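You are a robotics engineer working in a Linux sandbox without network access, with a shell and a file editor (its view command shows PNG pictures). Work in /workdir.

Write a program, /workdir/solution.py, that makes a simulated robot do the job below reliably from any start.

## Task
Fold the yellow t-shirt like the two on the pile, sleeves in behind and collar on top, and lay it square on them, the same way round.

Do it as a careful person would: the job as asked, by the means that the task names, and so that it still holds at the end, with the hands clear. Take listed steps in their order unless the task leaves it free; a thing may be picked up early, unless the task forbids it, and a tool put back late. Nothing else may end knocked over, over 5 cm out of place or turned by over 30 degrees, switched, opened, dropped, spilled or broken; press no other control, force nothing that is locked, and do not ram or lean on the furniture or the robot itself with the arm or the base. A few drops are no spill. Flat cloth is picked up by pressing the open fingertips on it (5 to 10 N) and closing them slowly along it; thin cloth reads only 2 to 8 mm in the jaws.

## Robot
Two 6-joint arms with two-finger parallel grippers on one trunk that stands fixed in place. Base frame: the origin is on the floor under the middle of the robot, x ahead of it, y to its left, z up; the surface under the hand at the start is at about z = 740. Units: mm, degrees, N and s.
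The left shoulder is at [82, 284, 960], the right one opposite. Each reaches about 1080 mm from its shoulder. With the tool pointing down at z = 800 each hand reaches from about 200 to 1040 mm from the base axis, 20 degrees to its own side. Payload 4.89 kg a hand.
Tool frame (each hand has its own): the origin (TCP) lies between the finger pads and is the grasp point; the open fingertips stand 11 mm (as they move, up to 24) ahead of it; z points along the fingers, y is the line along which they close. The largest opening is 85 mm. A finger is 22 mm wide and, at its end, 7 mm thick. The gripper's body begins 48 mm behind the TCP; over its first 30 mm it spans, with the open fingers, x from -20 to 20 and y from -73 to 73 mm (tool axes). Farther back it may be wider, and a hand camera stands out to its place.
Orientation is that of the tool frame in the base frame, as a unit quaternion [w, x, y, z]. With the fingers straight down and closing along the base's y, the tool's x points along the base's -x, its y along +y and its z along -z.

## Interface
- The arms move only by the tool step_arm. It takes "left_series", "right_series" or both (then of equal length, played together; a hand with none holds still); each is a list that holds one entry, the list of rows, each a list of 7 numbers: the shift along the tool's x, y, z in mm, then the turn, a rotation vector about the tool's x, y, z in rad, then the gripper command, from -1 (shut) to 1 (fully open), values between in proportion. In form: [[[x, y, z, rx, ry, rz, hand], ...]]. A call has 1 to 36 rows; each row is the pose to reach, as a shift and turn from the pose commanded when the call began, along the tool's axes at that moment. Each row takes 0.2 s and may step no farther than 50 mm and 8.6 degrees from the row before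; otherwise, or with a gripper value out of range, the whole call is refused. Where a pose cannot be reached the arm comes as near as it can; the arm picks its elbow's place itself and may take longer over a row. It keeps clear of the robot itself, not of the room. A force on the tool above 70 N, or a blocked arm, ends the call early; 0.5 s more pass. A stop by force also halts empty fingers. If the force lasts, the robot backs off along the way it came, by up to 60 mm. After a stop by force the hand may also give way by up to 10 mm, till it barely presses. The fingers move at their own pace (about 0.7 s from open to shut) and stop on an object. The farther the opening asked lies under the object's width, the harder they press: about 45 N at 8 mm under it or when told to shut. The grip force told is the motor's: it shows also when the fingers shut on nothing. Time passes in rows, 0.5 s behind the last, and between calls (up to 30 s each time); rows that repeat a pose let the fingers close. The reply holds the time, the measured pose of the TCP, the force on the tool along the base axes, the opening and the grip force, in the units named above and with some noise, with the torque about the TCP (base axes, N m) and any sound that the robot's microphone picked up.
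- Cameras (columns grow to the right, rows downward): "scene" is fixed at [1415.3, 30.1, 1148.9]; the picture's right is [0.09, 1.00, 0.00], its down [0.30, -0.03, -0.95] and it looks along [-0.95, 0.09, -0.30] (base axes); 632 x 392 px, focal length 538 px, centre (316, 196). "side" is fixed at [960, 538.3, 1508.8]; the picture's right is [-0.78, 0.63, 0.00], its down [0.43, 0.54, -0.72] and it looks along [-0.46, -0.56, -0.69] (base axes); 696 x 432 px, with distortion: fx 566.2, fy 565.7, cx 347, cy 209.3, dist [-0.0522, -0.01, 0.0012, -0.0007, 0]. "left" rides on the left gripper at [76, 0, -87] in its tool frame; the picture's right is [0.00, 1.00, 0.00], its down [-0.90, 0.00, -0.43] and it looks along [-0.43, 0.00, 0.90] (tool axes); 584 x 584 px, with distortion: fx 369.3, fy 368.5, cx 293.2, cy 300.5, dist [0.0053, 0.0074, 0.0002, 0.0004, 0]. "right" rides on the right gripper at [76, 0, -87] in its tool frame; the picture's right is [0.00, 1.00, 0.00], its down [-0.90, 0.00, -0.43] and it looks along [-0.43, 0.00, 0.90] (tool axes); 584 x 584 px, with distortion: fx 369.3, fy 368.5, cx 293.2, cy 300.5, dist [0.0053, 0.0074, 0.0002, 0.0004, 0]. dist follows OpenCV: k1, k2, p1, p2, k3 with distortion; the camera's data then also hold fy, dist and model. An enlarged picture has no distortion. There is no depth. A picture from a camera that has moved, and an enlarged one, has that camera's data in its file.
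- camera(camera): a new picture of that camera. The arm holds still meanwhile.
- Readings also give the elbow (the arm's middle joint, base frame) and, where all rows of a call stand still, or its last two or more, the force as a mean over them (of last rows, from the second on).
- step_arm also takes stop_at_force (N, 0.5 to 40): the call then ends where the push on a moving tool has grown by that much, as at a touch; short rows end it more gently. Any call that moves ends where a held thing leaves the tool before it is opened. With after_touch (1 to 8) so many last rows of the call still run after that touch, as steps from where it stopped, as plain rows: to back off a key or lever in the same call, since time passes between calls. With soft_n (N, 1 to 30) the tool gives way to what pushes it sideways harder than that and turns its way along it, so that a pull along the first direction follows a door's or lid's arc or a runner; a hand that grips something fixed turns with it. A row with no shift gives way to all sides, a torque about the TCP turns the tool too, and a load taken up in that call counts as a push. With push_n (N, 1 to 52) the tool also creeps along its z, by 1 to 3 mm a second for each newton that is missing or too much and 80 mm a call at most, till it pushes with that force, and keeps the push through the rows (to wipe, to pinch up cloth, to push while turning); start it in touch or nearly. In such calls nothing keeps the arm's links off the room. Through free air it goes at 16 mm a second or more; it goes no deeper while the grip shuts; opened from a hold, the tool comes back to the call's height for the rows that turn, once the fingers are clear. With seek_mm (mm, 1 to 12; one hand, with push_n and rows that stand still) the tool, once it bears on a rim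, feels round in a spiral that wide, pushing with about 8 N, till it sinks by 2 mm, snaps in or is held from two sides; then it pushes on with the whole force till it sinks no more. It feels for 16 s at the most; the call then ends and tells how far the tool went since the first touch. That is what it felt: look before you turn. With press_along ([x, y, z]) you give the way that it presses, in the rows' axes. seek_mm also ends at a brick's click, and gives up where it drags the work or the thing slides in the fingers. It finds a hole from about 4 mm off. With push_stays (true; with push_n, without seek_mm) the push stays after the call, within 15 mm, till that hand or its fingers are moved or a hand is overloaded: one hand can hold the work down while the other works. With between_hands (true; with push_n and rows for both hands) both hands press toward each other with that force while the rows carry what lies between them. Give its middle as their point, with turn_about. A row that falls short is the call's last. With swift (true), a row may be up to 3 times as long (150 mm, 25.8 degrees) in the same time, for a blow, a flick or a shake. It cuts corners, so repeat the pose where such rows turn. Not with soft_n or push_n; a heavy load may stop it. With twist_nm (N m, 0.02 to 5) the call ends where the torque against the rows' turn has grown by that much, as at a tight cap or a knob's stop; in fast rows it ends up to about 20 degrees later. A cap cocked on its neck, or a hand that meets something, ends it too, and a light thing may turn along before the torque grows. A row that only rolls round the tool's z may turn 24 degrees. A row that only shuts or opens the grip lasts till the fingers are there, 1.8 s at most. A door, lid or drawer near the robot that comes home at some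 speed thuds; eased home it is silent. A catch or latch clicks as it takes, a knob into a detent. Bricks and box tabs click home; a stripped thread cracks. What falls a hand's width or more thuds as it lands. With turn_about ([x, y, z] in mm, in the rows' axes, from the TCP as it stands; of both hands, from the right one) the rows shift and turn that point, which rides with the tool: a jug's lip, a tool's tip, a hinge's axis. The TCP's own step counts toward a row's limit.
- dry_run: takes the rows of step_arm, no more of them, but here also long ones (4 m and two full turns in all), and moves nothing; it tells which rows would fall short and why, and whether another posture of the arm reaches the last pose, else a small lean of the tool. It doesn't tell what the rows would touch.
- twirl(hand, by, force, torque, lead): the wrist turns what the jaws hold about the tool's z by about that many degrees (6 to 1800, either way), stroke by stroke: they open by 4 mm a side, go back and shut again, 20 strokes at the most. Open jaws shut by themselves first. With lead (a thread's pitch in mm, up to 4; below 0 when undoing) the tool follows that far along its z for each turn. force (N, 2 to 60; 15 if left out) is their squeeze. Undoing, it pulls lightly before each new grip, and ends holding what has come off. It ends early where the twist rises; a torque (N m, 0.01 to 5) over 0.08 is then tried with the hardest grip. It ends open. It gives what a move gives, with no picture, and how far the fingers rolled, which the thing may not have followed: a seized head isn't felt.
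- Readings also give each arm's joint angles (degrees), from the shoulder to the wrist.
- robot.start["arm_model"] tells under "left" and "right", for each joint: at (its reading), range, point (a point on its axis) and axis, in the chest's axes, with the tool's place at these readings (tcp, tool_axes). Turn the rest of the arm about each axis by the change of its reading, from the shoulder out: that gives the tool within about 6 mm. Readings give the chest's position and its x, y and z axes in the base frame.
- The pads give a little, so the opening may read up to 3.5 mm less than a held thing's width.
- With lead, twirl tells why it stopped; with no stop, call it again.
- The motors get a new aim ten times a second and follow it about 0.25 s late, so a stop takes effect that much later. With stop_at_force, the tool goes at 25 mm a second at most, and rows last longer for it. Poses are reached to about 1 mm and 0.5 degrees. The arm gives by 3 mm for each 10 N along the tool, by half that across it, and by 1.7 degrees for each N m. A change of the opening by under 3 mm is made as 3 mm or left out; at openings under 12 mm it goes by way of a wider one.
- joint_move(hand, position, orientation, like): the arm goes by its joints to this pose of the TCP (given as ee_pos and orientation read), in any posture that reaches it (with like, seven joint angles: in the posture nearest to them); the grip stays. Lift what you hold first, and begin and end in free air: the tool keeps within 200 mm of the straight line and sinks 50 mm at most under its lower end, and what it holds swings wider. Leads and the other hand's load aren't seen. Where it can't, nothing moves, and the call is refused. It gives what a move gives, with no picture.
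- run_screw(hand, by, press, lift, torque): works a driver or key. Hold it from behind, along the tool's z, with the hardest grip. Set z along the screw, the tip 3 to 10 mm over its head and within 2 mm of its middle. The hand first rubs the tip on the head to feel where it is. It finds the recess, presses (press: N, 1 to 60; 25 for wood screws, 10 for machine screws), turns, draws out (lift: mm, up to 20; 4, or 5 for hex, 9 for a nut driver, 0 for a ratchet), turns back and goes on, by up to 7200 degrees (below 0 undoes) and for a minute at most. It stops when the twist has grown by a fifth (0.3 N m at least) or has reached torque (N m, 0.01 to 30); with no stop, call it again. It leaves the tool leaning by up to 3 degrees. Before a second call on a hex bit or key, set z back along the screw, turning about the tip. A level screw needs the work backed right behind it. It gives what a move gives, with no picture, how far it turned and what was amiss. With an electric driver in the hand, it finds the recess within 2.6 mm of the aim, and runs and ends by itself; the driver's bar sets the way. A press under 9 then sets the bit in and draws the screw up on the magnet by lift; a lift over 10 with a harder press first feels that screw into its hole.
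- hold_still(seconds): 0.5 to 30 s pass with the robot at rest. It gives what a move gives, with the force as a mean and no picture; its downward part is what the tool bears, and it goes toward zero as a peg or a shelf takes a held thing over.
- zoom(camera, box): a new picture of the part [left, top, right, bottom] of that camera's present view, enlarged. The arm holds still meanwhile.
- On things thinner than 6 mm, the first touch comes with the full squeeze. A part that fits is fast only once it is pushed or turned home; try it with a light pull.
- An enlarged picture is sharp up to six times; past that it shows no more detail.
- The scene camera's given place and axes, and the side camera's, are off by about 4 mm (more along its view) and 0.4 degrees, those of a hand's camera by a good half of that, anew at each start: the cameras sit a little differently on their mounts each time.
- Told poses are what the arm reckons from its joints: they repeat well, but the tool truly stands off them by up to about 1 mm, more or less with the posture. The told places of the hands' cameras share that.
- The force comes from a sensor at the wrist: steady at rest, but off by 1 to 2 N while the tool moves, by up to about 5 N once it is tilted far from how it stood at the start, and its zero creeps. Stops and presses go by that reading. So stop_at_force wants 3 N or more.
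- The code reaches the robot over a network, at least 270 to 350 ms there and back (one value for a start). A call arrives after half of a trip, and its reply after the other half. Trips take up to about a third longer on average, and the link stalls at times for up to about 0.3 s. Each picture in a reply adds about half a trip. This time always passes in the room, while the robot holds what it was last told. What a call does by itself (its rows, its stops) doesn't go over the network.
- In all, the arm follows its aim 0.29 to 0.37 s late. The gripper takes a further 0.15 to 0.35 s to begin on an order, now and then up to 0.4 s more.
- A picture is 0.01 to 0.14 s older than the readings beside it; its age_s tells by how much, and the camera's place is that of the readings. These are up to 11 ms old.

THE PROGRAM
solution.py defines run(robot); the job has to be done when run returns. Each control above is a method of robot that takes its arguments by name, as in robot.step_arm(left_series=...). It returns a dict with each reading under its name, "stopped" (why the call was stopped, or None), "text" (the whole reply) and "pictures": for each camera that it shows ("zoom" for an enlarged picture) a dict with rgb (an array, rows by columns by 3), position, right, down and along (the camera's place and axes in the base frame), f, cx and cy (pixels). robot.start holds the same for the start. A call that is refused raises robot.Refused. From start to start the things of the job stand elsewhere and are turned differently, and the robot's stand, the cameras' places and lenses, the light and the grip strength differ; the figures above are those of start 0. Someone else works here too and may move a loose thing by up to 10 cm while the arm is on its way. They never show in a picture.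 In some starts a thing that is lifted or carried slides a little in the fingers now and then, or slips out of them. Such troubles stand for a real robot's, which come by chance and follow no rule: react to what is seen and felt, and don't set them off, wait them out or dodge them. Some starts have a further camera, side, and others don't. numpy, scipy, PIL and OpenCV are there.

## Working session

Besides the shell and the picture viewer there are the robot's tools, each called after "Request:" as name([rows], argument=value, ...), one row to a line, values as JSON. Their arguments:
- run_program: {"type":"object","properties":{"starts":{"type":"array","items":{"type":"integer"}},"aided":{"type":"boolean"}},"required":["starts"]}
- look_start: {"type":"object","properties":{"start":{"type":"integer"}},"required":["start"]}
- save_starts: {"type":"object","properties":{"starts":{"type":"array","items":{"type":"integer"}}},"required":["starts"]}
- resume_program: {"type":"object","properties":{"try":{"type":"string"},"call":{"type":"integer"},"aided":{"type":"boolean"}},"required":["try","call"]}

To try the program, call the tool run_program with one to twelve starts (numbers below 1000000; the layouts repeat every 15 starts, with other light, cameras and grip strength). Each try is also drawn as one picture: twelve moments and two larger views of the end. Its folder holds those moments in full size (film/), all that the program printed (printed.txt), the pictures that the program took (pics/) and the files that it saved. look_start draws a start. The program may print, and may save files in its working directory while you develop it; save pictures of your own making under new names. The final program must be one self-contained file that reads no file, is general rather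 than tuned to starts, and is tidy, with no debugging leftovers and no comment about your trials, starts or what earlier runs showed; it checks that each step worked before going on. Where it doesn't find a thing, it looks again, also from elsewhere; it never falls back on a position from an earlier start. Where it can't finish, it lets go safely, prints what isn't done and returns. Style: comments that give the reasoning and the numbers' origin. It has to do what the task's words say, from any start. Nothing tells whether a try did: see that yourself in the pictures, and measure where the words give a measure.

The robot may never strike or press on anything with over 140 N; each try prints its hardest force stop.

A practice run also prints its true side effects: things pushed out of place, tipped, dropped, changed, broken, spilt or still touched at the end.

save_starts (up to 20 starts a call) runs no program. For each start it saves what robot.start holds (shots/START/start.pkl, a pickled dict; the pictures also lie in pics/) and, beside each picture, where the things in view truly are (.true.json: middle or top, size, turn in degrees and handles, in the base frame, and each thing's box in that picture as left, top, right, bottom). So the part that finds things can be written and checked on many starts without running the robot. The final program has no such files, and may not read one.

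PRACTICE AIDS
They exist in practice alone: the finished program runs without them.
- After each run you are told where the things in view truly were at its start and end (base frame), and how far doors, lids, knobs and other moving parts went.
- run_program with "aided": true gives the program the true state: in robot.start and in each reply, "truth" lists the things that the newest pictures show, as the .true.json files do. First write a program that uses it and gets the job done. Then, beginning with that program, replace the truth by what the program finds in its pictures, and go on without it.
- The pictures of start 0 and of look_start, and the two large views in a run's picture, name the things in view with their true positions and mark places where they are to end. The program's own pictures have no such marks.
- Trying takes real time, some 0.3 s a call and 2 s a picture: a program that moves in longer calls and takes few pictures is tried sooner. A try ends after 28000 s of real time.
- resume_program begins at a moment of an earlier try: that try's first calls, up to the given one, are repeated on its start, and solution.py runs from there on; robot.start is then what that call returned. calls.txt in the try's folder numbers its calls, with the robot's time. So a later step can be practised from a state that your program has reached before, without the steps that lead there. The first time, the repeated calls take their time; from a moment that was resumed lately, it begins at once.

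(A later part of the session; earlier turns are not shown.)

```bash
cd /workdir; cat src/c_move.py
```

```text
# ---------------------------------------------------------------- moving

# A pose is seven numbers: the point of the shut fingertips, the yaw (at 0 the fingers close along
# y and the camera is behind them), the way in which the fingers lean from straight down (x and y,
# in degrees) and the opening.
XY, TIP, Z, YAW, LEAN, OPENING = slice(0, 2), slice(0, 3), 2, 3, slice(4, 6), 6
SHUT_TIP = tip_ahead(12.0)
STRIDE, SWING = 48.0, 8.2                    # mm and degrees a row, just inside the robot's limits
EXTRA_LEANS = np.array(sorted(np.arange(-60, 80, 1.5), key=abs))


def pose(xy, z, yaw, opening, lean=(0, 0)):
    return np.r_[xy[:2], z, yaw, lean, opening].astype(float)


def altered(base, xy=None, z=None, yaw=None, lean=None, opening=None):
    new = base.copy()
    for part, value in ((XY, xy), (Z, z), (YAW, yaw), (LEAN, lean), (OPENING, opening)):
        if value is not None:
            new[part] = value
    return new


def tilt(lean):
    return Rotation.from_rotvec(np.radians(lean) @ np.array([[0, -1, 0], [1, 0, 0]])).as_matrix()


def tool(poses):
    """The TCP and the tool's axes for a pose, or for an array of poses."""
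    rot = tilt(poses[..., LEAN]) @ turn(UP, poses[..., YAW]) @ TOOL_DOWN
    return poses[..., TIP] - SHUT_TIP * rot[..., 2], rot


def other(hand):
    return HANDS[hand == HANDS[0]]


class Hands:
    """Plans and plays the rows of both arms, and keeps the poses that were last commanded."""

    def __init__(self, robot):
        self.robot, self.read = robot, robot.start
        chest = np.array(robot.start["chest position"])
        self.arm = {hand: Arm(robot.start["arm_model"][hand], chest) for hand in HANDS}
        self.at = {hand: pose((0, 0), 0, 0, self.width(hand)) for hand in HANDS}
        self.ground = lambda xy: TABLE
        self.reserve = 0.0
        self.adopt(HANDS)

    @contextlib.contextmanager
    def keeping(self, reserve):
        """Plan with so many mm in reserve: for later steps, as things never lie quite as foreseen."""
        self.reserve, before = reserve, self.reserve
        try:
            yield
        finally:
            self.reserve = before

    def width(self, hand):
        return self.read[hand + "_grip_width"]

    def force(self, hand):
        return np.array(self.read[hand + "_contact_force"])

    def holds(self, hand):
        """Shut fingers read 0 when empty, and about 2 mm on the least bit of cloth."""
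        return self.at[hand][OPENING] == 0 and self.width(hand) > 0.7

    def measured(self, hand):
        rot = Rotation.from_quat(np.roll(self.read[hand + "_orientation"], -1)).as_matrix()
        lean = unit(rot[:2, 2]) * np.degrees(np.arccos(np.clip(-rot[2, 2], -1, 1)))
        tip = self.read[hand + "_ee_pos"] + SHUT_TIP * rot[:, 2]
        before = self.at[hand]
        yaw = before[YAW] + wrap(bearing(-(tilt(lean).T @ rot)[:, 0]) - before[YAW])
        return pose(tip, tip[2], yaw, before[OPENING], lean)

    def adopt(self, hands):
        for hand in hands:
            self.at[hand] = self.measured(hand)

    def settle(self):
        """At rest in free air the readings tell the commanded poses exactly."""
        self.read = self.robot.hold_still(seconds=0.5)
        self.adopt(HANDS)

    def links(self, hand, poses):
        return self.arm[hand].solve(*tool(poses))[0]

    def yaw_for(self, hand, xy, yaw):
        """The same yaw, counted from the middle of the wrist's range at that place."""
        middle = bearing(xy - self.arm[hand].base[:2])
        return middle + wrap(yaw - middle)

    def can(self, hand, poses):
        """Whether the arm reaches these poses with the camera, palm and wrist off the ground."""
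        pos, rot = tool(poses)
        good = self.arm[hand].spare(pos, rot) > MARGIN + self.reserve
        for point, radius in ((CAMERA, 36), (vec(0, 45, -60), 30), (vec(0, -45, -60), 30), (vec(0, 0, -150), 65)):
            place = pos + rot @ point
            good &= place[..., 2] - radius > self.ground(place[..., :2])
        return good

    def within_reach(self, hand, poses):
        """The poses, leant no more than needed. Pointing the fingers away from the arm's base
        adds up to 150 mm of reach; pointing them at it keeps the wrist off the arm itself."""
        poses = np.array(poses)
        for k in np.flatnonzero(~self.can(hand, poses)):
            trials = np.tile(poses[k], (len(EXTRA_LEANS), 1))
            trials[:, LEAN] += np.outer(EXTRA_LEANS, unit(poses[k, XY] - self.arm[hand].base[:2]))
            good = self.can(hand, trials) & (norm(trials[:, LEAN]) < 75)
            if not good.any():
                return None
            poses[k] = trials[good.argmax()]
        return poses

    def fit(self, ways):
        """A quick test: whether both hands can be at their waypoints, pair by pair."""
        poses = [self.within_reach(hand, ways[hand]) for hand in HANDS]
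        return (all(line is not None for line in poses)
                and between_arms(*map(self.links, HANDS, poses)).min() > self.reserve / 2)

    def rows(self, ways, stride=STRIDE):
        """Rows that take the hands through their waypoints in step, or None if they can't."""
        ways = {hand: self.within_reach(hand, way_) for hand, way_ in ways.items()}
        if any(way_ is None for way_ in ways.values()):
            return None
        rows = {hand: [self.at[hand]] for hand in ways}
        for goals in zip(*ways.values(), strict=True):
            count = 1
            while True:
                legs, longest = {}, 0
                for hand, goal in zip(ways, goals):
                    legs[hand] = self.within_reach(hand, np.linspace(rows[hand][-1], goal, count + 1)[1:])
                    if legs[hand] is None or count > 200:
                        return None
                    legs[hand][:, OPENING] = goal[OPENING]
                    pos, rot = tool(np.vstack([rows[hand][-1], legs[hand]]))
                    swing = Rotation.from_matrix(rot[:-1].transpose(0, 2, 1) @ rot[1:]).magnitude()
                    longest = max(longest, norm(np.diff(pos, axis=0)).max() / stride, np.degrees(swing).max() / SWING)
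                if longest <= 1:
                    break
                count = max(count + 1, int(count * min(longest, 3 if count > 1 else 99)))
            for hand in ways:
                rows[hand] += list(legs[hand])
        rows = {hand: np.array(line) for hand, line in rows.items()}
        if len(rows) == 2:
            clearance = between_arms(*(self.links(hand, rows[hand]) for hand in rows))
            # Arms that stand too near each other may still move apart.
            if clearance.min() < min(0, clearance[0] - 1):
                return None
        return {hand: line[1:] for hand, line in rows.items()}

    def move(self, ways, stride=STRIDE, **options):
        """Play waypoints. True if a stop that the options ask for came; any other is a Mishap."""
        rows = self.rows(ways, stride)
        if rows is None:
            raise Mishap("a pose is out of reach")
        if len(rows) == 1:
            self.make_way(*rows, self.links(*rows, *rows.values()))
        held = [hand for hand in HANDS if self.holds(hand)]
        for first in range(0, len(next(iter(rows.values()))), 36):
            series = {}
            for hand in rows:
                part = rows[hand][first:first + 36]
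                (pos0, rot0), (pos, rot) = tool(self.at[hand]), tool(part)
                series[hand + "_series"] = [np.column_stack([
                    (pos - pos0) @ rot0, Rotation.from_matrix(rot0.T @ rot).as_rotvec(),
                    np.clip(2 * part[:, OPENING] / WIDE - 1, -1, 1)]).tolist()]
                self.at[hand] = part[-1].copy()
            try:
                self.read = self.robot.step_arm(**series, **options)
            except self.robot.Refused as refusal:
                # A call that was broken off may have been played in part.
                self.read = {**self.robot.hold_still(seconds=0.5), "stopped": str(refusal)}
            # The arm is up to 4 mm from its aim as a fast call ends, and gives 0.3 mm a newton.
            short = any(norm(self.measured(hand)[TIP] - self.at[hand][TIP]) > 9 + 0.4 * norm(self.force(hand))
                        for hand in rows)
            if self.read["stopped"] or short:
                self.adopt(rows)
                for hand in rows:
                    self.at[hand][OPENING] = self.width(hand) if self.width(hand) > 16 else 0
                if "stop_at_force" in options and self.read["stopped"] and all(map(self.holds, held)):
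                    return True
                raise Mishap(self.read["stopped"] or "an arm fell short")
        if any(self.at[hand][OPENING] == 0 and not self.holds(hand) for hand in held):
            raise Mishap("the cloth slipped out")
        return False

    def way_out(self, hand, links):
        """Where the other hand has to be, to be clear of these links of this hand's arm: no farther
        out than it must go. None if there is no such place."""
        idle = other(hand)
        now, base = self.at[idle], self.arm[idle].base
        if between_arms(links, self.links(idle, now)).min() > 25:
            return now
        rests = [pose((x, base[1] + np.sign(base[1]) * y), max(now[Z], TABLE + 380), 0, now[OPENING])
                 for y in (-200, -80, 40, 160, 280) for x in (420, 560)]
        room = [min(between_arms(links, self.links(idle, rest)).min(), 60) for rest in rests]
        return next((rests[k] for k in np.argsort(-np.array(room), kind="stable")
                     if room[k] > 5 and self.rows({idle: [rests[k]], hand: [self.at[hand]]})), None)

    def make_way(self, hand, links):
        rest = self.way_out(hand, links)
        if rest is None:
            raise Mishap("the arms are in each other's way")
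        if rest is not self.at[other(hand)]:
            self.move({other(hand): [rest], hand: [self.at[hand]]})

    def strain(self, hand, waypoints):
        """A measure of how ill these waypoints suit a hand: the rows that they take, and the
        degrees of lean that its reach adds to them. Infinite if it can't go through them."""
        rows = self.rows({hand: waypoints})
        if rows is None or self.way_out(hand, self.links(hand, rows[hand])) is None:
            return np.inf
        added = self.within_reach(hand, waypoints)[:, LEAN] - np.array(waypoints)[:, LEAN]
        return len(rows[hand]) + norm(added).max() + norm(waypoints[0][LEAN])

    def picture(self, hand):
        picture = dict(self.robot.camera(camera=hand)["pictures"][hand])
        picture["clear"] = clear_of_robot(picture, *tool(self.at[hand]), self.width(hand),
                                          self.links(other(hand), self.at[other(hand)]))
        return picture

    def viewpoint(self, hand, target, eye):
        """The pose with the camera at `eye`. The fingers hide one side of its picture, so the
        target goes 11 degrees to the other side, in the middle of what is left."""
        slant = target[:2] - eye[:2]
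        lean = unit(slant) * np.degrees(np.arctan2(norm(slant), eye[2] - target[2]))
        poses = np.array([pose((0, 0), 0, yaw, WIDE, lean - (CAMERA_LEAN - 11) * way(yaw))
                          for yaw in (0, bearing(eye[:2] - self.arm[hand].base[:2]))])
        pos, rot = tool(poses)
        poses[:, TIP] = eye - pos - rot @ CAMERA
        return next(iter(poses[self.can(hand, poses)]), None)

    def look(self, target, height, aside=(0, 0), hands=HANDS):
        """A picture of the target from `height` above it, as straight down as an arm can take it."""
        for back, hand in itertools.product((0, 50, -50, 100, -100, 160, 230, 300, 400), hands):
            eye = target + lift(aside + back * unit(self.arm[hand].base[:2] - target[:2]), height)
            goal = self.viewpoint(hand, target, eye)
            if goal is not None and self.strain(hand, [goal]) < np.inf:
                links = {**self.links(hand, goal), "sight": (target, eye - 200 * UP, 0.33 * height)}
                if self.way_out(hand, links) is not None:
                    self.make_way(hand, links)
                self.move({hand: [goal]})
                self.settle()
                return self.picture(hand)
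        raise Mishap("no arm can look there")

    def feel(self, hand, xy, about):
        """The height of what lies under xy, felt with the open fingers, which give the most."""
        above = about + 30
        start = self.pinch_pose(hand, xy, above, 0, WIDE)
        if start is None:
            return None
        self.move({hand: [altered(start, z=start[Z] + 80), start]})
        touched = self.move({hand: [altered(start, z=start[Z] - 55)]}, stop_at_force=3)
        end = self.at[hand]
        height = above + end[Z] - start[Z] - 0.3 * self.force(hand)[2]
        self.move({hand: [altered(end, z=end[Z] + 120)]})
        return height if touched else None

    def pinch_pose(self, hand, xy, level, yaw, opening, lean=0):
        """The pose with both open fingertips on `level`, leant beyond `lean` by as little as the
        arm needs, and if possible only about the line between them."""
        yaw = self.yaw_for(hand, xy, yaw)
        leans = sorted(itertools.product(np.arange(-38, 39, 2), (0, -3, 3, -6, 6)),
                       key=lambda pair: abs(pair[0]) + 6 * abs(pair[1]))
        poses = np.array([pose(xy, level, yaw, opening, lean + a * way(yaw) + b * way(yaw + 90)) for a, b in leans])
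        poses = self.on_tips(poses, opening)
        raised = poses + pose((0, 0), 40, 0, 0)
        return next(iter(poses[self.can(hand, poses) & self.can(hand, raised)]), None)

    @staticmethod
    def on_tips(poses, opening):
        """Shift poses so that it is the lowest corner of the opened fingers that has their height."""
        poses, rot = poses.copy(), tool(poses)[1]
        poses[..., TIP] += (SHUT_TIP - tip_ahead(max(opening, 12))) * rot[..., 2]
        poses[..., Z] += 11 * abs(rot[..., 2, 0]) + opening / 2 * abs(rot[..., 2, 1])
        poses[..., OPENING] = opening
        return poses

    def pinch_way(self, hand, grip, level, flip, lean=0):
        """Waypoints that come down open and close along the ground in seven steps, following the
        fingertips' arc; None if out of reach. `flip` turns the hand round, by 0 or 180 degrees."""
        down = self.pinch_pose(hand, grip.xy, level, bearing(grip.across) - 90 + flip, grip.opening, lean)
        if down is None:
            return None
        waypoints = [altered(down, z=down[Z] + rise) for rise in (100, 42, 14, 0, -0.1)]
        orders = [*np.linspace(grip.opening, 6, 8)[1:], 0, 0, 0]
        # The fingers begin about a row after the arm, which therefore goes by the order before.
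        # It keeps creeping, for a row that only shuts would wait until the fingers met.
        for k, (order, opening) in enumerate(zip(orders, [grip.opening, *np.maximum(orders, 6)])):
            xy = grip.xy + grip.shift * (1 - opening / grip.opening) * grip.across
            waypoints.append(altered(self.on_tips(altered(down, xy=xy, z=level + 0.05 * k), opening), opening=order))
        return waypoints

    def pinch(self, ways):
        try:
            self.move(ways)
        except Mishap:
            # A stop that comes as the fingers meet does no harm.
            if any(self.at[hand][Z] > way_[-1][Z] + 25 for hand, way_ in ways.items()):
                raise
        if not all(map(self.holds, ways)):
            raise Mishap("a pinch missed the cloth")

    def let_go(self, hand):
        free = altered(self.at[hand], z=self.at[hand][Z] + 8, opening=36)
        self.move({hand: [altered(free, opening=self.at[hand][OPENING]), free,
                          altered(free, z=max(free[Z], TABLE + 150))]})
```

```bash
cd /workdir; sed -n 1,380p src/d_job.py
```

```text
# ---------------------------------------------------------------- the job

PRESS = 1.3          # mm that the fingertips are sent under the table top: 5 to 10 N on the cloth
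TUNE = dict(round=11, bite=64, press=3.5, scoop=5, push=10, share=0.75, slant=0, hbite=32, hpress=4, hscoop=5, inset=11, both=1, extra=4, cextra=10, drop=24, open=34, back=4)
SPREAD = 70.0        # mm from the folded shirt's middle line to either hand, about 25 inside its sides
RIM = 9.0            # mm by which a folded shirt's rounded rim makes it look small from above


class Hold:
    """A way of holding the shirt up: the mm between the hands, that they part by at a time and
    that hang under them; and, as (u, v) from the hands, half of the cloth that a lay leaves and
    where fingers come down next."""

    def __init__(self, span, step, hang, cloth, fingers):
        self.span, self.step, self.hang, self.cloth, self.fingers = span, step, hang, cloth, fingers


# The shirt is 315 mm wide, 420 over its sleeves and 425 long.
BY_ENDS = Hold(420, 22, 330, ((0, -15), (110, -15), (215, -15), (180, 60), (165, 160), (0, 130), (60, 265), (165, 265)),
               ((150, 290),))
BY_HEM = Hold(285, 11, 410, ((0, -15), (80, -15), (160, -15), (160, 40), (160, 90), (160, 140), (160, 190), (170, 225),
                         (195, 250), (210, 310), (175, 355), (120, 380), (0, 130), (0, 270), (55, 405)),
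              ((0, -32), (176, 15), (215, 295), (80, 420)))


def over(value):
    return np.maximum(value, 0)


class Job:
    def __init__(self, robot):
        self.hands = Hands(robot)
        self.lanes = {hand: self.hands.at[hand][1] for hand in HANDS}
        self.room = Grid(vec(650, -100), vec(600, 1100), 5.0)
        self.coarse = Grid(vec(600, -100), vec(460, 900), 20.0)
        self.level = TABLE
        self.last_grips = []
        self.home = None                 # the pile's own place, while it stands elsewhere

    # ------------------------------------------------------------ finding things

    def survey(self):
        """Map the table and the arms' reach, and feel how high table and pile are."""
        self.search()
        self.low = {hand: self.lean_needed(hand, TABLE + 10) for hand in HANDS}
        self.high = {hand: self.lean_needed(hand, TABLE + BY_HEM.hang + 15) for hand in HANDS}
        self.main = min(HANDS, key=lambda hand: norm(self.pile_at - self.hands.arm[hand].base[:2]))
        self.feel_heights()

    def search(self):
        """Look over the whole table for the shirt and the pile."""
        hands, pictures = self.hands, []
        # Looking down and ahead is enough as a rule; then to either side.
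        for yaw, lean in ((0, -20), (0, 15), (40, 10), (-40, 10)):
            hands.move({hand: [pose((470, self.lanes[hand]), TABLE + 510, yaw, WIDE, lean * way(yaw))] for hand in HANDS})
            hands.settle()
            pictures += [hands.picture(hand) for hand in HANDS]
            if len(pictures) > 2 and self.map_table(pictures):
                return
        raise GiveUp("the yellow shirt and the pile were not both found")

    def map_table(self, pictures):
        views = [self.room.view(picture, TABLE) for picture in pictures]
        bare = [seen & ~morph(is_yellow(rgb), cv2.MORPH_DILATE, 1) for rgb, seen in views]
        green = sum(np.minimum(greenness(rgb), 25) * shown for (rgb, _), shown in zip(views, bare)) / np.maximum(sum(bare), 1)
        table = np.pad(largest(morph(morph(green > 11, cv2.MORPH_CLOSE, 2), cv2.MORPH_OPEN, 4)), 60)
        # Along x and y, bridge up to 500 mm that things on it hide, and cut off what is under 200 long.
        table = ndimage.binary_closing(table, np.ones((101, 1))) | ndimage.binary_closing(table, np.ones((1, 101)))
        table = ndimage.binary_opening(ndimage.binary_opening(table, np.ones((41, 1))), np.ones((1, 41)))[60:-60, 60:-60]
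        views = [self.room.view(picture, TABLE + 10) for picture in pictures]
        yellow, red = (largest(table & morph(np.any([test(rgb) & seen for rgb, seen in views], 0), cv2.MORPH_OPEN, 2))
                       for test in (is_yellow, is_red))
        if min(yellow.sum(), red.sum()) * self.room.cell ** 2 < 120 ** 2:
            return False
        self.shirt_at, self.pile_at = self.room.xy[yellow].mean(0), self.room.xy[red].mean(0)
        self.table = self.room.depth(table)
        return True

    def lean_needed(self, hand, z):
        """A map of the lean that the hand needs to be at height z; 500 where none will do."""
        xy, base = self.coarse.xy.reshape(-1, 2), self.hands.arm[hand].base
        needed = np.full(len(xy), 500.0)
        for lean in sorted(range(-42, 67, 6), key=abs):
            rest = np.flatnonzero(needed == 500)
            out, poses = xy[rest] - base[:2], np.zeros((len(rest), 7))
            poses[:, XY], poses[:, Z], poses[:, YAW] = xy[rest], z, bearing(out.T) - 90 * np.sign(base[1])
            poses[:, LEAN] = lean * out / norm(out)[:, None]
            needed[rest[self.hands.can(hand, poses)]] = abs(lean)
        return needed.reshape(self.coarse.shape)

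    def feel_heights(self):
        hands, top = self.hands, TABLE + 40                # two folded shirts
        for _ in range(4):
            self.pile = self.find_pile(self.pile_at, top)
            if self.pile is None:
                self.search()
                continue
            felt = hands.feel(self.main, self.pile.frame.origin, top)
            self.pile = felt and felt > TABLE + 20 and self.find_pile(self.pile.frame.origin, felt)
            if self.pile:
                break
        else:
            raise GiveUp("the top of the pile was not found")
        hands.ground = lambda xy: np.where(self.pile.distance(xy) < 20, self.pile.top, self.level)
        # A bare spot, near where the work will be.
        xy = self.room.xy
        bare = xy[(self.table > 80) & (self.pile.distance(xy) > 90) & (norm(xy - self.shirt_at) > 280)]
        level = hands.feel(self.main, bare[np.argmin(norm(bare - vec(480, self.pile.frame.origin[1])))], TABLE)
        if level is None:
            raise GiveUp("the table was not felt")
        self.level = level

    def find_pile(self, near, top):
        for height in (380, 520, 620):
            pile = Pile(Grid(near, 300, 1.0), self.hands.look(lift(near, top), height, hands=self.by_reach(near)), top)
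            if pile.found:
                near = pile.frame.origin
                if pile.whole:
                    return pile
        return None

    def see_pile(self):
        """Where the pile is now. If it looks smaller than it is, the shirt lies over it, and it
        is taken to be where it was last seen or pushed."""
        known = self.pile
        pile = self.find_pile(known.frame.origin, known.top)
        if pile and max(abs(pile.width - known.width), abs(pile.length - known.length)) < 12:
            known.frame = Frame(pile.frame.origin, pile.frame.axis * np.sign(pile.frame.axis @ known.frame.axis))

    def by_reach(self, xy):
        return sorted(HANDS, key=lambda hand: self.coarse.read(self.low[hand], xy, 500) - 15 * (hand == self.main))

    def see_shirt(self, height=620, z=5):
        """The whole shirt from above, with its outline z mm over the table."""
        for _ in range(4):
            picture = self.hands.look(lift(self.shirt_at, self.level), height, hands=self.by_reach(self.shirt_at))
            cloth = Cloth(Grid(self.shirt_at, 400, 2.0), [picture], self.level + z)
            if cloth.found:
                off, self.shirt_at = norm(cloth.centre - self.shirt_at), cloth.centre
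                if cloth.whole and off < 130:
                    return cloth
            else:
                self.search()
            height = 680
        raise GiveUp("the yellow shirt is not in sight")

    def can_pinch(self, grip):
        """Whether both fingers would come down on the table."""
        fingers = grip.fingers()
        return min(self.room.read(self.table, fingers).min(), self.pile.distance(fingers).min() - 8) > self.hands.reserve

    # ------------------------------------------------------------ opening it out

    def open_out(self):
        """Lift and lay the shirt until it lies flat on its front; gives its outline and hem."""
        for _ in range(10):
            try:
                cloth = self.see_shirt()
                # A t-shirt is about 1.7 times as wide open as folded.
                hem = find_hem(cloth, 1.35 * self.pile.width, 1.95 * self.pile.width)
                if hem and self.is_flat(cloth, hem) and not self.is_face_up(cloth, hem) and self.can_finish(hem.frame):
                    return cloth, hem
                if self.pile.distance(cloth.centre) < 0:
                    self.drag([Grip(self.pile.frame.origin, self.pile.frame.across, 50)], self.pile.top)
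                elif not (hem and self.lay_by_hem(cloth, hem)):
                    self.lay_by_ends(cloth)
            except Mishap:
                self.put_down()
        raise GiveUp("the shirt could not be laid out flat")

    def is_flat(self, cloth, hem):
        """Full length, straight sides up to the armpits, and a sleeve out on either side."""
        length, half = cloth.reach(hem.frame.origin, hem.frame.axis), hem.width / 2
        heights = length * np.linspace(0.1, 0.5, 5)
        # The pile's corner or the table's edge may hide a little of a seam.
        seams = np.array([hem.frame.at(side * half, heights) for side in (1, -1)])
        free = (self.pile.distance(seams) > 10) & (self.room.read(self.table, seams) > 0)
        bulge = abs(cloth.sides(hem.frame, heights) - half)
        sleeves = cloth.sides(hem.frame, length * np.linspace(0.62, 0.85, 6))
        shoulders = cloth.sides(hem.frame, [length * 0.87])
        return (1.22 < length / hem.width < 1.42 and (bulge < np.where(free, 14, 30)).all()
                and sleeves.max(1).min() > half + 15 and shoulders.min() > 0.75 * half)

    def is_face_up(self, cloth, hem):
        """The print is on the chest; on a shirt that is too short, that may be turned over."""
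        length = cloth.reach(hem.frame.origin, hem.frame.axis)
        return length > 1.1 * hem.width and cloth.shows_print(hem.frame.at(0, 0.88 * hem.width))

    def lay_by_hem(self, cloth, hem):
        along = hem.line[1]
        left, right = (edge_grip(hem.corner[side] + side * 17 * along, left_of(along), 26, 14) for side in (1, -1))
        # Laid on away from its collar it keeps the same side down; laid towards it, it turns over.
        heading = bearing(hem.frame.axis) + (0 if self.is_face_up(cloth, hem) else 180)
        return self.lay_out(cloth, (left, right.reversed()), BY_HEM, heading)

    def lay_by_ends(self, cloth):
        # Views from both sides cut away what a tall heap hides of the table between its limbs.
        target, pictures = lift(cloth.centre, self.level), [cloth.picture]
        for side in (1, -1):
            aside = vec(-60, 170 * side)
            pictures.append(self.hands.look(target, 430, aside, self.by_reach(cloth.centre + aside)))
        cloth = Cloth(Grid(cloth.centre, 400, 2.0), pictures, self.level + 6)
        if not cloth.found:
            return
        ends = cloth.ends(self.can_pinch)
        pairs = [pair for pair in itertools.combinations(ends, 2) if norm(pair[0].xy - pair[1].xy) > 150]

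        def merit(pair):
            again = all(any(norm(grip.xy - xy) < 60 for xy in self.last_grips) for grip in pair)
            return sum(grip.merit for grip in pair) + min(norm(pair[0].xy - pair[1].xy), 320) / 500 - again

        for pair in sorted(pairs, key=merit, reverse=True)[:3]:
            if self.lay_out(cloth, pair, BY_ENDS):
                return
        self.drag(sorted(ends, key=lambda grip: -grip.merit), self.level)

    def places_to_lay(self, hold, natural=None):
        """Where the hands could end a lay, best first: (cost, their middle, the way they go)."""
        ends, found = self.room.xy[::2, ::2][self.table[::2, ::2] > 0], []
        ends = ends[self.coarse.read(self.low[self.main], ends, 500) < 400]
        for heading in [*range(130, 231, 10), *range(-55, 56, 5)]:
            frame = Frame((0, 0), -way(heading))

            def room(u, v):
                xy = ends + frame.at(u, v)
                return self.room.read(self.table, xy, -99), self.pile.distance(xy)

            def lean(maps, hand, u, v):
                return self.coarse.read(maps[hand], ends + frame.at(u, v), 500)

            # Costs count as degrees of lean. Hands side by side have the most room.
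            cost = 0.15 * abs(wrap(2 * heading)) / 2 + 0.01 * norm(ends - self.pile.frame.origin)
            # The last lay must go roughly the way that the pile's collar points, and the one before
            # it the opposite way. Two hands can only turn the shirt round in steps.
            astray = abs(wrap(heading - bearing(self.pile.frame.axis)))
            if natural is None:
                cost += 40 * (astray < 90)
            else:
                cost += 0.5 * over(abs(wrap(heading - natural)) - 55) + 1.5 * over(astray - 70)
            for hand, side in zip(HANDS, np.sign(frame.across[1]) * vec(1, -1)):
                # Cloth may hang over the table's edge a little, but fingers need the table under them.
                for u, v in hold.cloth:
                    inside, clear = room(side * u, v)
                    cost += 0.15 * over(10 - inside) + over(-25 - inside) + 0.1 * over(30 - clear) + over(8 - clear)
                for u, v in hold.fingers:
                    inside, clear = room(side * u, v)
                    cost += 0.3 * over(35 - inside) + 1.5 * over(12 - inside) + 0.2 * over(45 - clear) + 2 * over(18 - clear)
                    cost += 0.6 * lean(self.low, hand if natural is None else self.main, side * u, v)
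                # Where the shirt's far end first comes down.
                for u in (50, 150):
                    inside, clear = room(side * u, hold.hang + 35)
                    cost += 0.03 * over(-inside) + 0.1 * over(-clear)
                start = side * hold.span / 2, hold.hang + 35
                cost += 0.5 * lean(self.low, hand, start[0], 0) + 0.2 * lean(self.high, hand, *start)
                cost += over(200 - self.off_other_arm(hand, ends + frame.at(*start)))
                if natural is not None:
                    # Both hands will have to come down at the hem, and then at the shoulders.
                    cost += 0.5 * over(lean(self.low, hand, side * SPREAD, -10) - 15)
                    cost += 0.25 * over(340 - self.off_other_arm(hand, ends + frame.at(side * SPREAD, hold.hang)))
            for _ in range(8):
                k = cost.argmin()
                found.append((cost[k], ends[k], heading))
                cost[norm(ends - ends[k]) < 25] = np.inf
        return sorted(found, key=lambda place: place[0])

    def off_other_arm(self, hand, xy):
        """Mm from the other arm's base. Its shoulder and upper arm fill the room around and beyond it."""
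        off = xy - self.hands.arm[other(hand)].base[:2]
        return np.hypot(off[:, 0], over(off[:, 1] * (1 if hand == "left" else -1)))

    def lay_way(self, end, heading, span, length, flips):
        """Both hands' waypoints, from where the shirt hangs just clear of the table to its release.
        They go down at 35 degrees until its end trails, then at 45, at which it lies down without
        being dragged or left slack. Unflipped, the hands' cameras are on the outside."""
        ahead, ways = way(heading), {}
        across = left_of(ahead) * np.sign(ahead[0])
        for hand, side, flip in zip(HANDS, (1, -1), flips):
            xy = end + side * across * span / 2
            yaw = self.hands.yaw_for(hand, xy - ahead * length / 2, bearing(-side * across) + flip)
            ways[hand] = [pose(xy - back * ahead, self.level + height, yaw, opening, -lean * ahead)
                          for back, height, lean, opening in (
                              (length + 35, length + 15, 36, 0), (length - 55, length - 50, 30, 0),
                              (40, 50, 28, 0), (0, 15, 28, 0), (0, 15, 28, 28), (-26, 30, 22, 28), (-26, 130, 0, 28))]
        return ways

    def plan_lay(self, grips, hold, natural):
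        """The best lay that both arms can do: their pinches, their way up, and lay_way's arguments.
        Each grip closes square to the way in which its cloth will be pulled, to its own right."""
        hands, apart = self.hands, np.clip(norm(grips[0].xy - grips[1].xy) - 15, 150, hold.span)
        with hands.keeping(0):
            pinches = {(hand, grip, flip): hands.pinch_way(hand, grip, self.level - PRESS, flip)
                       for hand in HANDS for grip in grips for flip in (0, 180)}
        dead_ends = 0
        for cost, end, heading in self.places_to_lay(hold, natural):
            if cost > 300 or dead_ends > 20:
                break
            spin = 0 if natural is None else wrap(heading - natural)
            to_left = way(heading - spin + 90 * np.sign(way(heading)[0]))
            pair = sorted(grips, key=lambda grip: -grip.xy @ to_left)
            for flips in itertools.product((0, 180), repeat=2):
                pinch = {hand: pinches[hand, grip, flip] for hand, grip, flip in zip(HANDS, pair, flips)}
                if not all(pinch.values()):
                    continue
                narrow, wide = (self.lay_way(end, heading, width, hold.hang, flips) for width in (apart, hold.span + 15))
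                # Up first, so that the cloth leaves the table before it is carried anywhere near the pile.
                up = {}
                for hand in HANDS:
                    first, top = pinch[hand][-1], narrow[hand][0]
                    up[hand] = [altered(first, z=first[Z] + 30),
                                altered(0.7 * first + 0.3 * top, z=self.level + 0.85 * hold.hang), top]
                if (hands.fit({hand: up[hand] + wide[hand] for hand in HANDS})
                        and hands.rows({hand: pinch[hand] + up[hand] + wide[hand] for hand in HANDS})):
                    last = natural is not None and way(heading) @ self.pile.frame.axis > 0
                    if not last or self.can_finish(Frame(end + 18 * way(heading), -way(heading))):
                        return pinch, up, end, heading, flips
                    dead_ends += 1
                    break
        return None

    def make_room(self, cloth, plan):
        """Slide the pile aside, if that lets `plan` succeed."""
        self.see_pile()
        steps = np.array([(u, 0.0) for u in (-130, 130, -260, 260, -390, 390)])
        costs = self.pushes((0, 0), steps, cloth.edge[::8])[0] + self.pushes(steps, self.way_home())[0]
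        for step in steps[costs < 90]:
            with self.pile.imagined(step):
                helps = plan()
            if helps:
                self.slide_pile([step], self.see_pile)
                return True
        return False

    def lay_out(self, cloth, grips, hold, natural=None):
        """Lift the shirt by two grips, pull it taut between them and lay it down. False if the
        hands can't. `natural` is the heading that leaves the wanted side down with no turn."""
        def planned(reserve):
            with self.hands.keeping(reserve):
                return self.plan_lay(grips, hold, natural)

        if not all(map(self.can_pinch, grips)):
            return False
        plan = planned(20)
        if not plan and natural is not None and self.make_room(cloth, lambda: planned(20)):
            plan = planned(20)
        plan = plan or planned(10) or planned(0)
        if not plan:
            return False
        hands, (pinch, up, end, heading, flips), span = self.hands, plan, hold.span + 15

        def lay(width, shift=(0, 0)):
            return self.lay_way(Frame(end, way(heading)).at(*shift), heading, width, hold.hang, flips)

        self.last_grips = [grip.xy for grip in grips]
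        hands.pinch(pinch)
        self.shirt_at = end - way(heading) * hold.cloth[-1][1] / 2
        hands.move(up)
        taut = self.pull_taut(lambda width: {hand: way_[:1] for hand, way_ in lay(width).items()}, hold)
        # If the hands are not as far apart as planned, the arms may need the lay to end elsewhere.
        shifts = sorted(itertools.product((0, (span - taut) / 2, (taut - span) / 2, 25, -25), (0, -25)), key=norm)
        lays = [lay(taut, shift) for shift in shifts] + [lay(min(taut, span))]
        hands.move(next((ways for ways in lays if hands.rows(ways, 42)), lays[-1]), stride=42)
        self.last_grips = [hands.at[hand][XY] for hand in HANDS]
        return True

    def pull_taut(self, parted, hold):
        """Part the hands until the cloth pulls with 1 N, and give their distance. A weak grip lets
        go at 3 N, which is as little as a moving hand can feel: so they go by steps and feel at
        rest. Once it is straight, the cloth takes about 10 mm a newton."""
        hands, slack = self.hands, np.inf
        while True:
            hands.settle()
            between = hands.at["right"][XY] - hands.at["left"][XY]
            width, pull = norm(between), (hands.force("left") - hands.force("right"))[:2] @ unit(between) / 2
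            slack = min(slack, pull)
            log('pull', width, round(pull - slack, 2), hands.force("left").tolist(), hands.force("right").tolist())
            # Well short of the span, it is more likely noise or a twist, which a harder pull undoes.
            if pull - slack > np.interp(width / hold.span, (0.8, 0.97), (2.0, 0.9)):
                return width - 10 * over(pull - slack - 1)
```

```bash
cd /workdir; sed -n 381,900p src/d_job.py
```

```text
            if width > hold.span + 110 or not hands.rows(parted(width + hold.step)):
                return width
            hands.move(parted(width + hold.step))

    def drag(self, grips, level):
        """With one hand, draw the shirt out to where both can work on it."""
        for grip in grips:
            for hand, flip in itertools.product(self.by_reach(grip.xy), (0, 180)):
                pinch = self.hands.pinch_way(hand, grip, level - PRESS, flip)
                if pinch and self.hands.strain(hand, pinch) < np.inf:
                    self.hands.pinch({hand: pinch})
                    self.draw_out(hand)
                    return
        raise GiveUp("no part of the shirt is within reach")

    def put_down(self):
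        """Open the hands and lift them. What hangs from one is first drawn out along the table."""
        hands = self.hands
        for _ in range(3):
            try:
                high = [hand for hand in HANDS if hands.holds(hand) and hands.at[hand][Z] > self.level + 60]
                for hand in HANDS:
                    if hand not in high[-1:] and hands.at[hand][OPENING] == 0:
                        hands.let_go(hand)
                if high:
                    self.draw_out(high[-1])
                return
            except Mishap:
                continue
        raise GiveUp("the shirt could not be laid down")

    def draw_out(self, hand):
        hands, now = self.hands, self.hands.at[hand]
        _, end, heading = self.places_to_lay(BY_ENDS)[0]
        self.shirt_at = middle = end - 130 * way(heading)
        side = left_of(way(heading)) * np.sign(way(heading)[0]) * np.sign(hands.arm[hand].base[1])
        for (back, height), flip in itertools.product(((240, 480), (120, 420), (0, 380), (-100, 300)), (0, 180)):
            yaw = hands.yaw_for(hand, middle, bearing(side) + flip)
            way_ = [altered(now, z=max(now[Z], self.level + 250)), pose(middle - back * side, self.level + height, yaw, 0),
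                    pose(middle + 170 * side, self.level + 45, yaw, 0), pose(middle + 200 * side, self.level + 15, yaw, 0)]
            if hands.strain(hand, way_) < np.inf:
                hands.move({hand: way_})
                break
        hands.let_go(hand)

    # ------------------------------------------------------------ folding

    def fold_ways(self, hand, onwards, edge, inward, goal, bite, onto):
        """A hand's ways, as (pinch, arc), to turn an edge over so that it comes to lie at `goal`,
        pointing `onwards`, and to let it go `onto` mm over the table."""
        # Where the outer finger has no room beside the edge, it comes down on the cloth.
        for outside in (12, 5, -5, -15, -25):
            bite = max(bite, 24 - outside)
            grip = edge_grip(edge, inward, bite, outside)
            if self.can_pinch(grip):
                break
        else:
            return
        travel, spin = (goal - bite * onwards) - (edge + bite * inward), wrap(bearing(onwards) - bearing(inward))
        for flip in (0, 180):
            pinch = self.hands.pinch_way(hand, grip, self.level - PRESS, flip)
            if pinch:
                first = pinch[-1]
                arc = [altered(first, xy=first[XY] + share * travel, z=self.level + share * onto + rise * norm(travel),
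                               yaw=first[YAW] + share * spin, lean=first[LEAN] - lean * onwards)
                       for share, rise, lean in ARC]
                yield pinch, arc + release(arc[-1], onwards, bite)

    def fold(self, onwards, edges):
        """Turn two edges over at once, which leaves the straightest fold; if the hands can't, the first."""
        hands, plans = self.hands, []
        if len(edges) == 2 and TUNE["both"]:
            for order in (HANDS, HANDS[::-1]):
                for ways in itertools.product(*(self.fold_ways(hand, onwards, *edge) for hand, edge in zip(order, edges))):
                    rows = hands.rows({hand: pinch + arc for hand, (pinch, arc) in zip(order, ways)})
                    leans = [norm(pinch[0][LEAN]) for pinch, _ in ways]
                    if rows and max(leans) < 32:
                        plans.append((len(rows["left"]) + sum(leans), dict(zip(order, ways))))
        if not plans:
            plans = [(hands.strain(hand, pinch + arc) + 8 * (hand != self.main), {hand: (pinch, arc)})
                     for hand in HANDS for pinch, arc in self.fold_ways(hand, onwards, *edges[0])]
        strain, plan = min(plans, key=lambda plan: plan[0], default=(np.inf, None))
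        if strain == np.inf:
            raise Mishap("an edge is out of reach")
        log('fold', list(plan), [np.round(norm(p[0][0][LEAN])) for p in plan.values()])
        try:
            hands.pinch({hand: pinch for hand, (pinch, _) in plan.items()})
            hands.move({hand: arc for hand, (_, arc) in plan.items()}, stride=32)
        except Mishap:
            for hand in plan:
                hands.let_go(hand)         # the next look tells what is left to do

    def fold_sides(self, cloth, hem):
        """Fold both sides onto the back, to the pile's width, each by its sleeve and its hem."""
        frame, half = hem.frame, (self.pile.width + RIM) / 2
        length = cloth.reach(frame.origin, frame.axis)
        for side in (1, -1):
            for tries in itertools.count():
                edges = [part(cloth, frame, side, half, hem.width, length) for part in (self.sleeve, self.corner)]
                edges = [edge for edge in edges if side * frame.own(edge[0])[0] > half + 22]
                if not edges:
                    break
                if tries == 6:
                    raise Mishap("a side does not stay folded")
                self.fold(-side * frame.across, [(*edge[:3], edge[3] + 2 * over(tries - 1), edge[4]) for edge in edges])
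                # The other half's outline, which this fold leaves alone, tells if the shirt has shifted.
                u, v = frame.own(cloth.edge[::4])
                cloth = self.see_shirt(560, 8)
                frame, misfit = cloth.follow(frame, u[side * u < 30], v[side * u < 30])
                if misfit > 8:
                    raise Mishap("the shirt is out of shape")
        return cloth, frame.axis

    @staticmethod
    def sleeve(cloth, frame, side, half, width, length):
        extra = TUNE['extra']
        v = TUNE['share'] * length
        out = cloth.reach(frame.at(0, v), side * frame.across)
        goal = frame.at(side * (2 * (half - extra) - out + 9), v + TUNE['slant'])
        return frame.at(side * out, v), -side * frame.across, goal, 22, 21

    @staticmethod
    def corner(cloth, frame, side, half, width, length, up=30):
        extra = TUNE['cextra']
        u, v = frame.own(cloth.edge)
        k = np.argmax(side * u - 0.8 * v)
        low, edge, high = cloth.edge[(k - side * np.array([5, up // 2, up // 2 + 14])) % len(u)]
        goal = frame.at(side * (2 * (half - extra) - width / 2 + 9), up + 5)
        return edge, side * left_of(unit(low - high)), goal, 18, 17

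    def side_by_side(self, grips, path, press, scoop):
        """Both hands' pinches at two grips on one edge, and their waypoints along a path; None if
        they can't follow it. The path's poses are for the point midway between the hands, with the
        angle by which the pair has turned as their yaw."""
        hands, grips = self.hands, sorted(grips, key=lambda grip: -grip.xy[1])
        half = dict(zip(HANDS, np.outer((0.5, -0.5), grips[1].end - grips[0].end)))

        # The cameras go on the outside. The wrists lean apart as far as they need to, and the
        # fingers trail less than the path asks where the robot's own shoulders are in the way.
        @functools.cache
        def pinches(splay):
            pinch = {hand: self.can_pinch(grip) and hands.pinch_way(
                hand, grip, self.level - press, 180 * (left_of(half[hand]) @ grip.across < 0),
                splay * unit(half[hand]) - scoop * grip.across) for hand, grip in zip(HANDS, grips)}
            return all(pinch.values()) and hands.fit(pinch) and pinch

        for trail, splay in itertools.product((1, 0.6, 0.2), range(0, int(29 - 0.7 * hands.reserve), 7)):
            pinch, onward = pinches(splay), {hand: [] for hand in HANDS}
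            if not pinch:
                continue
            for hand, middle in itertools.product(HANDS, path):
                # A pinch gathers the cloth a little; 2 mm more a side keep it straight.
                inward = way(bearing(half[hand]) + middle[YAW])
                onward[hand].append(altered(middle, middle[XY] - (norm(half[hand]) + 2) * inward,
                                            yaw=middle[YAW] + pinch[hand][-1][YAW], lean=trail * middle[LEAN] + splay * inward))
            if hands.fit(onward) and hands.rows({hand: pinch[hand] + onward[hand] for hand in HANDS}, 32):
                self.used = trail, splay
                return pinch, onward
        return None

    def plan_hem(self, frame, corners, length):
        """The hands' pinches and waypoints that fold the hem up so that the shirt can then be carried
        to the pile, and its middle. The frame lies on the hem; `corners` are the (u, v) to grip."""
        ahead, bite, folded = frame.axis, TUNE["hbite"], self.pile.length + RIM
        # Where a side's flap stands out beyond the hem, the bite is deeper by as much.
        grips = [edge_grip(frame.at(u, v), ahead, bite - min(v, 0), 13) for u, v in corners]
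        spin = wrap(bearing(frame.across) - bearing(grips[0].end - grips[1].end))
        # The round of the fold takes up 11 mm of either half.
        travel = 2 * (length - folded - TUNE["round"] - bite) * ahead
        # The hands first draw the shirt straight and square, and further if its shoulders lie too
        # near the robot or the table's edge.
        for drawn in range(15, 201, 35):
            if self.room.read(self.table, frame.at(vec(-80, 80), length + 10 - drawn)).min() < self.hands.reserve:
                continue
            path = [pose(frame.at(0, bite - drawn), self.level + 12, spin, 0)]
            path += [pose(path[0][XY] + share * travel, self.level + share * 36 + rise * norm(travel), spin, 0, -lean * ahead)
                     for share, rise, lean in ARC]
            middle = frame.at(0, length - folded / 2 - drawn)
            plan = self.side_by_side(grips, path + release(path[-1], ahead, bite), TUNE["hpress"], TUNE["hscoop"])
            self.hused = plan and (self.used, drawn)
            if plan and self.plan_stack(Frame(middle, ahead), folded, folded / 2 - 18) is not None:
                return *plan, middle
        return None

    def can_finish(self, frame):
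        """Whether a shirt that lies flat with its hem at this frame can be folded and stacked."""
        return frame.axis @ self.pile.frame.axis < 0 and self.plan_hem(frame, ((80, 0), (-80, 0)), BY_HEM.hang + 20) is not None

    def with_reserve(self, planner, *arguments):
        """A plan with as much room for errors as can be had; None if there is none at all."""
        for reserve in (12, 0):
            with self.hands.keeping(reserve):
                plan = planner(*arguments)
            if plan is not None:
                return plan
        return None

    def fold_hem(self, cloth, axis):
        """With both hands, fold the hem up to the shoulders."""
        for _ in range(3):
            middle, width, length = cloth.oblong(axis)
            if length < 1.2 * self.pile.length:
                return cloth, middle.axis
            if length < 1.7 * self.pile.length or abs(width - self.pile.width - RIM) > 30:
                break
            # The hem's middle is the body's own edge. The hands go to the very corners, where
            # body and flap are one: further in, a pinch may take only the flap.
            hem = Frame(middle.at(0, -np.median([cloth.run(middle.at(u, 0), -middle.axis) for u in (-20, 0, 20)])), middle.axis)
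            corners = []
            for side, reaches in zip((1, -1), cloth.sides(hem, (20, 35, 50))):
                u = side * min(reaches.min() - TUNE["inset"], width / 2 - 10)
                corners.append((u, 60 - cloth.run(hem.at(u, 60), -hem.axis)))
            log('hem corners', np.array(corners), hem.own(cloth.edge)[1].max())
            plan = self.with_reserve(self.plan_hem, hem, corners, hem.own(cloth.edge)[1].max())
            if plan is None:
                break
            try:
                self.hands.pinch(plan[0])
                self.hands.move(plan[1], stride=32)
                self.shirt_at = plan[2]
            except Mishap:
                self.put_down()
            cloth = self.see_shirt(520, 15)
        raise Mishap("the hem could not be folded up")

    # ------------------------------------------------------------ onto the pile

    @staticmethod
    def measure(cloth, axis):
        """A folded shirt's frame and length, and the v of its shoulders' edge at the hands."""
        frame, _, length = cloth.oblong(axis)
        return frame, length, np.mean([cloth.run(frame.at(side * SPREAD, 0), frame.axis) for side in (1, -1)])

    def plan_carry(self, frame, length, shoulders):
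        """Lift the folded shirt by its shoulders, hem and all, and lay it down over its fold,
        which turns its front up."""
        back, ends = -frame.axis, [frame.at(side * SPREAD, 0) for side in (1, -1)]
        bite, top, target = TUNE["bite"], self.pile.top, self.pile.frame
        grips = [edge_grip(end - shoulders * back, back, bite, min(16, WIDE - bite)) for end in ends]
        start, hang = frame.at(0, shoulders - bite), length / 2 + shoulders - bite + 12
        ahead, end = target.axis, target.at(0, shoulders - bite + TUNE['back'])
        spin = wrap(bearing(ahead) - bearing(back))
        path = [pose(start + 10 * back, self.level + 45, 0, 0),
                pose(start + 0.6 * hang * back, self.level + hang + 15, 0, 0),
                pose(start + 0.7 * hang * back, top + hang + 35, 0, 0)]
        path += [pose(end - behind * ahead, top + height, spin, 0, -lean * ahead)
                 for behind, height, lean in ((hang + 25, hang + 25, 0), (hang - 5, hang - 8, 7), (0.55 * hang, 0.68 * hang, 18),
                                              (30, 58, 32), (0, TUNE['drop'], 35))]
        return self.side_by_side(grips, path + release(path[-1], ahead, bite, TUNE['open']), TUNE["press"], TUNE["scoop"])

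    def plan_stack(self, frame, length, shoulders):
        """The pile's best way, as stops (u, v), to where both hands can lay this folded shirt on it."""
        pile, half = self.pile, vec(self.pile.width, self.pile.length) / 2
        u, v = np.meshgrid(np.linspace(-0.5, 0.5, 5) * (pile.width + RIM), np.linspace(-0.5, 0.5, 5) * length)
        goals = np.array(list(itertools.product(np.arange(-600.0, 601, 20), np.arange(-400.0, 401, 20))))
        cost, corners = self.pushes((0, 0), goals, frame.at(u.ravel(), v.ravel()))
        cost += self.pushes(goals, self.way_home())[0]
        # Up to 15 degrees of lean do no harm.
        for (hand, side), end in itertools.product(zip(HANDS, np.sign(pile.frame.across[1]) * vec(1, -1)), (1, -1)):
            place = pile.frame.place(goals + (side * SPREAD, end * (half[1] - 45)))
            cost += over(self.coarse.read(self.low[hand], place, 500) - 15)
        for _ in range(6):
            k = cost.argmin()
            if cost[k] > 130 + 4 * TUNE["push"]:
                break
            with pile.imagined(goals[k]):
                if self.plan_carry(frame, length, shoulders):
                    return corners[k], goals[k]
            cost[norm(goals - goals[k]) < 35] = np.inf
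        return None

    def way_home(self):
        return vec(0, 0) if self.home is None else vec(*self.pile.frame.own(self.home))

    def pushes(self, starts, goals, things=()):
        """What it costs to push the pile from each start to its goal, given as (u, v) from where it is
        now, and where that way turns. It goes across and along, in the better order, and has to stay
        on the table and clear of these points. Costs count as degrees of lean."""
        frame, half = self.pile.frame, vec(self.pile.width, self.pile.length) / 2
        starts, goals = np.broadcast_arrays(starts, goals)
        corners = np.array([np.where(first, goals, starts) for first in ((1, 0), (0, 1))])
        cost = np.zeros(corners.shape[:2])
        for start, end in ((starts, corners), (corners, goals)):
            behind = start - np.sign(end - start) * (half + 50)
            leg = TUNE["push"] + 0.01 * norm(end - start)
            leg += np.min([self.coarse.read(self.low[hand], frame.place(behind), 500) for hand in HANDS], 0)
            for corner in itertools.product((1, -1), repeat=2):
                leg += over(-self.room.read(self.table, frame.place(end + corner * half), -99))
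            if len(things):
                points = np.column_stack(frame.own(things))[:, None, None]
                clear = np.minimum((abs(points - (start + end) / 2) - abs(end - start) / 2 - half).max(-1),
                                   norm(points - behind) - 30).min(0) - self.hands.reserve
                leg += 0.3 * over(45 - clear) + 8 * over(22 - clear)
            cost += leg * (norm(end - start) > 18)
        return cost.min(0), corners[cost.argmin(0), np.arange(cost.shape[1])]

    def push_pile(self, direction, distance, half):
        """Push the pile by its side, `half` from its middle, with both open fingertips low down, which
        keeps it from turning. They lead the hand, so that they touch only the lowest shirt."""
        hands, plans = self.hands, []
        touch = self.pile.frame.origin - (half + RIM / 2 + 11) * direction
        for hand, flip, lean in itertools.product(HANDS, (0, 180), (24, 12)):
            low = [hands.pinch_pose(hand, touch + run * direction, self.level + 5, bearing(direction) + flip, WIDE, lean * direction)
                   for run in (-32, distance, distance - 32)]
            if all(step is not None for step in low):
                way_ = [altered(low[0], z=self.level + 150), *low, altered(low[-1], z=self.level + 150)]
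                plans.append((hands.strain(hand, way_) - 2 * low[0][LEAN] @ direction, hand, way_))
        strain, hand, way_ = min(plans, key=lambda plan: plan[0], default=[np.inf] * 3)
        if strain == np.inf:
            raise GiveUp("no hand can push the pile")
        hands.move({hand: [altered(hands.at[hand], z=max(hands.at[hand][Z], self.level + 150)), way_[0],
                           altered(way_[1], z=self.level + 95)]})
        # The pile slides at a few newtons, with a jolt now and then. If the hand is stopped again and
        # again, something is in the way.
        if not hands.move({hand: way_[1:2]}, stop_at_force=10):
            for _ in range(5):
                if not hands.move({hand: way_[2:3]}, stop_at_force=30):
                    break
        pushed = over(distance - (way_[2][XY] - hands.at[hand][XY]) @ direction)
        self.pile.frame = Frame(self.pile.frame.origin + pushed * direction, self.pile.frame.axis)
        back = hands.at[hand][XY] - 32 * direction
        hands.move({hand: [altered(hands.at[hand], xy=back), altered(hands.at[hand], xy=back, z=self.level + 150)]})

    def slide_pile(self, stops, see):
        """Push the pile to each of these (u, v) in turn, until `see` finds it there."""
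        pile = self.pile
        for goal in [pile.frame.at(*stop) for stop in stops]:
            for tries in itertools.count():
                off = vec(*pile.frame.own(goal))
                k = abs(off).argmax()
                if abs(off[k]) < 18:
                    break
                if tries == 6:
                    raise GiveUp("the pile does not slide where it should")
                if self.home is None:
                    self.home = pile.frame.origin
                self.push_pile(np.sign(off[k]) * (pile.frame.across, pile.frame.axis)[k], abs(off[k]), (pile.width, pile.length)[k] / 2)
                see()

    def return_pile(self, see, things=()):
        if self.home is not None:
            goal = self.way_home()
            self.slide_pile((self.pushes((0, 0), [goal], things)[1][0], goal), see)
            self.home = None

    def see_stack(self):
        """With the shirt on top, it is the shirt that shows where the pile is."""
        self.shirt_at = self.pile.frame.origin
        cloth = self.see_shirt(520, self.pile.top - self.level + 15)
        self.pile.frame = cloth.oblong(self.pile.frame.axis)[0]

    def stack(self, cloth, axis):
        """Lay the folded shirt on the pile. That takes both hands, so a pile that only one of them
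        reaches is slid nearer for it."""
        self.see_pile()
        stops = self.with_reserve(self.plan_stack, *self.measure(cloth, axis))
        if stops is None:
            raise Mishap("the hands can't carry the shirt to the pile")
        self.slide_pile(stops, self.see_pile)
        for _ in range(3):
            plan = self.plan_carry(*self.measure(self.see_shirt(520, 15), axis))
            if plan is None:
                break
            try:
                self.hands.pinch(plan[0])
            except Mishap:
                self.put_down()
                continue
            self.shirt_at = self.pile.frame.origin
            self.hands.move(plan[1], stride=32)
            return
        raise Mishap("the folded shirt could not be picked up")

    def fault(self):
        """What is wrong with the shirt on the pile, by the task's measures; None if nothing."""
        pile = self.pile
        cloth = self.see_shirt(520, pile.top - self.level + 15)
        u, v = pile.frame.own(cloth.edge)
        size = vec(pile.width, pile.length) + RIM
        low, high = vec(u.min(), v.min()), vec(u.max(), v.max())
        if abs(high - low - size).max() > 25:
            return "it is not the size of the others"
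        red = morph(is_red(cloth.rgb) & ~cloth.mask, cv2.MORPH_OPEN, 2) & (cloth.depth > -120)
        if max(abs(high - size / 2).max(), abs(low + size / 2).max()) > 25 or (red & (cloth.depth < -40)).any():
            return "it does not lie square on the pile"
        if not cloth.shows_print(pile.frame.at(0, -0.15 * pile.length)):
            return "its front is not on top"
        return None

    # ------------------------------------------------------------ the whole job

    def work(self):
        self.survey()
        for _ in range(3):
            try:
                self.stack(*self.fold_hem(*self.fold_sides(*self.open_out())))
                fault = self.fault()
            except Mishap as mishap:
                fault = str(mishap)
                self.put_down()
            if fault is None:
                self.return_pile(self.see_stack)
                return
            print("Beginning again:", fault)
        raise GiveUp(fault)

    def leave(self):
        """Lay down what the hands hold, and bring the pile back if it was moved."""
        self.put_down()
        if self.home is not None:
            self.see_pile()
            self.return_pile(self.see_pile)


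# A fold's arc as (share of the way, rise over that way's length, trailing lean): up and down at
# about 50 degrees, so that the flap neither pulls nor pushes the rest. The fingers trail more and
# more, to leave the edge pointing onwards.
ARC = ((0.08, 0.2, 0), (0.28, 0.43, 6), (0.5, 0.58, 19), (0.72, 0.47, 29), (0.9, 0.22, 38), (1, 0, 42))


def release(last, onwards, bite, opening=22):
    """Waypoints that open the fingers and draw them off an edge, the way that it points."""
    free = altered(last, opening=opening)
    return [free, altered(free, xy=free[XY] + (bite + 10) * onwards, z=free[Z] + 8),
            altered(free, xy=free[XY] + (bite + 10) * onwards, z=free[Z] + 70, lean=0.5 * free[LEAN])]


def run(robot):
    job = Job(robot)
    try:
        job.work()
        print("The yellow t-shirt lies folded on the pile.")
    except (GiveUp, Mishap, robot.Refused) as reason:
        print("Not done: the yellow t-shirt is not neatly on the pile;", reason)
        try:
            job.leave()
        except (GiveUp, Mishap, robot.Refused) as reason:
            print("Things could not all be put back;", reason)
```

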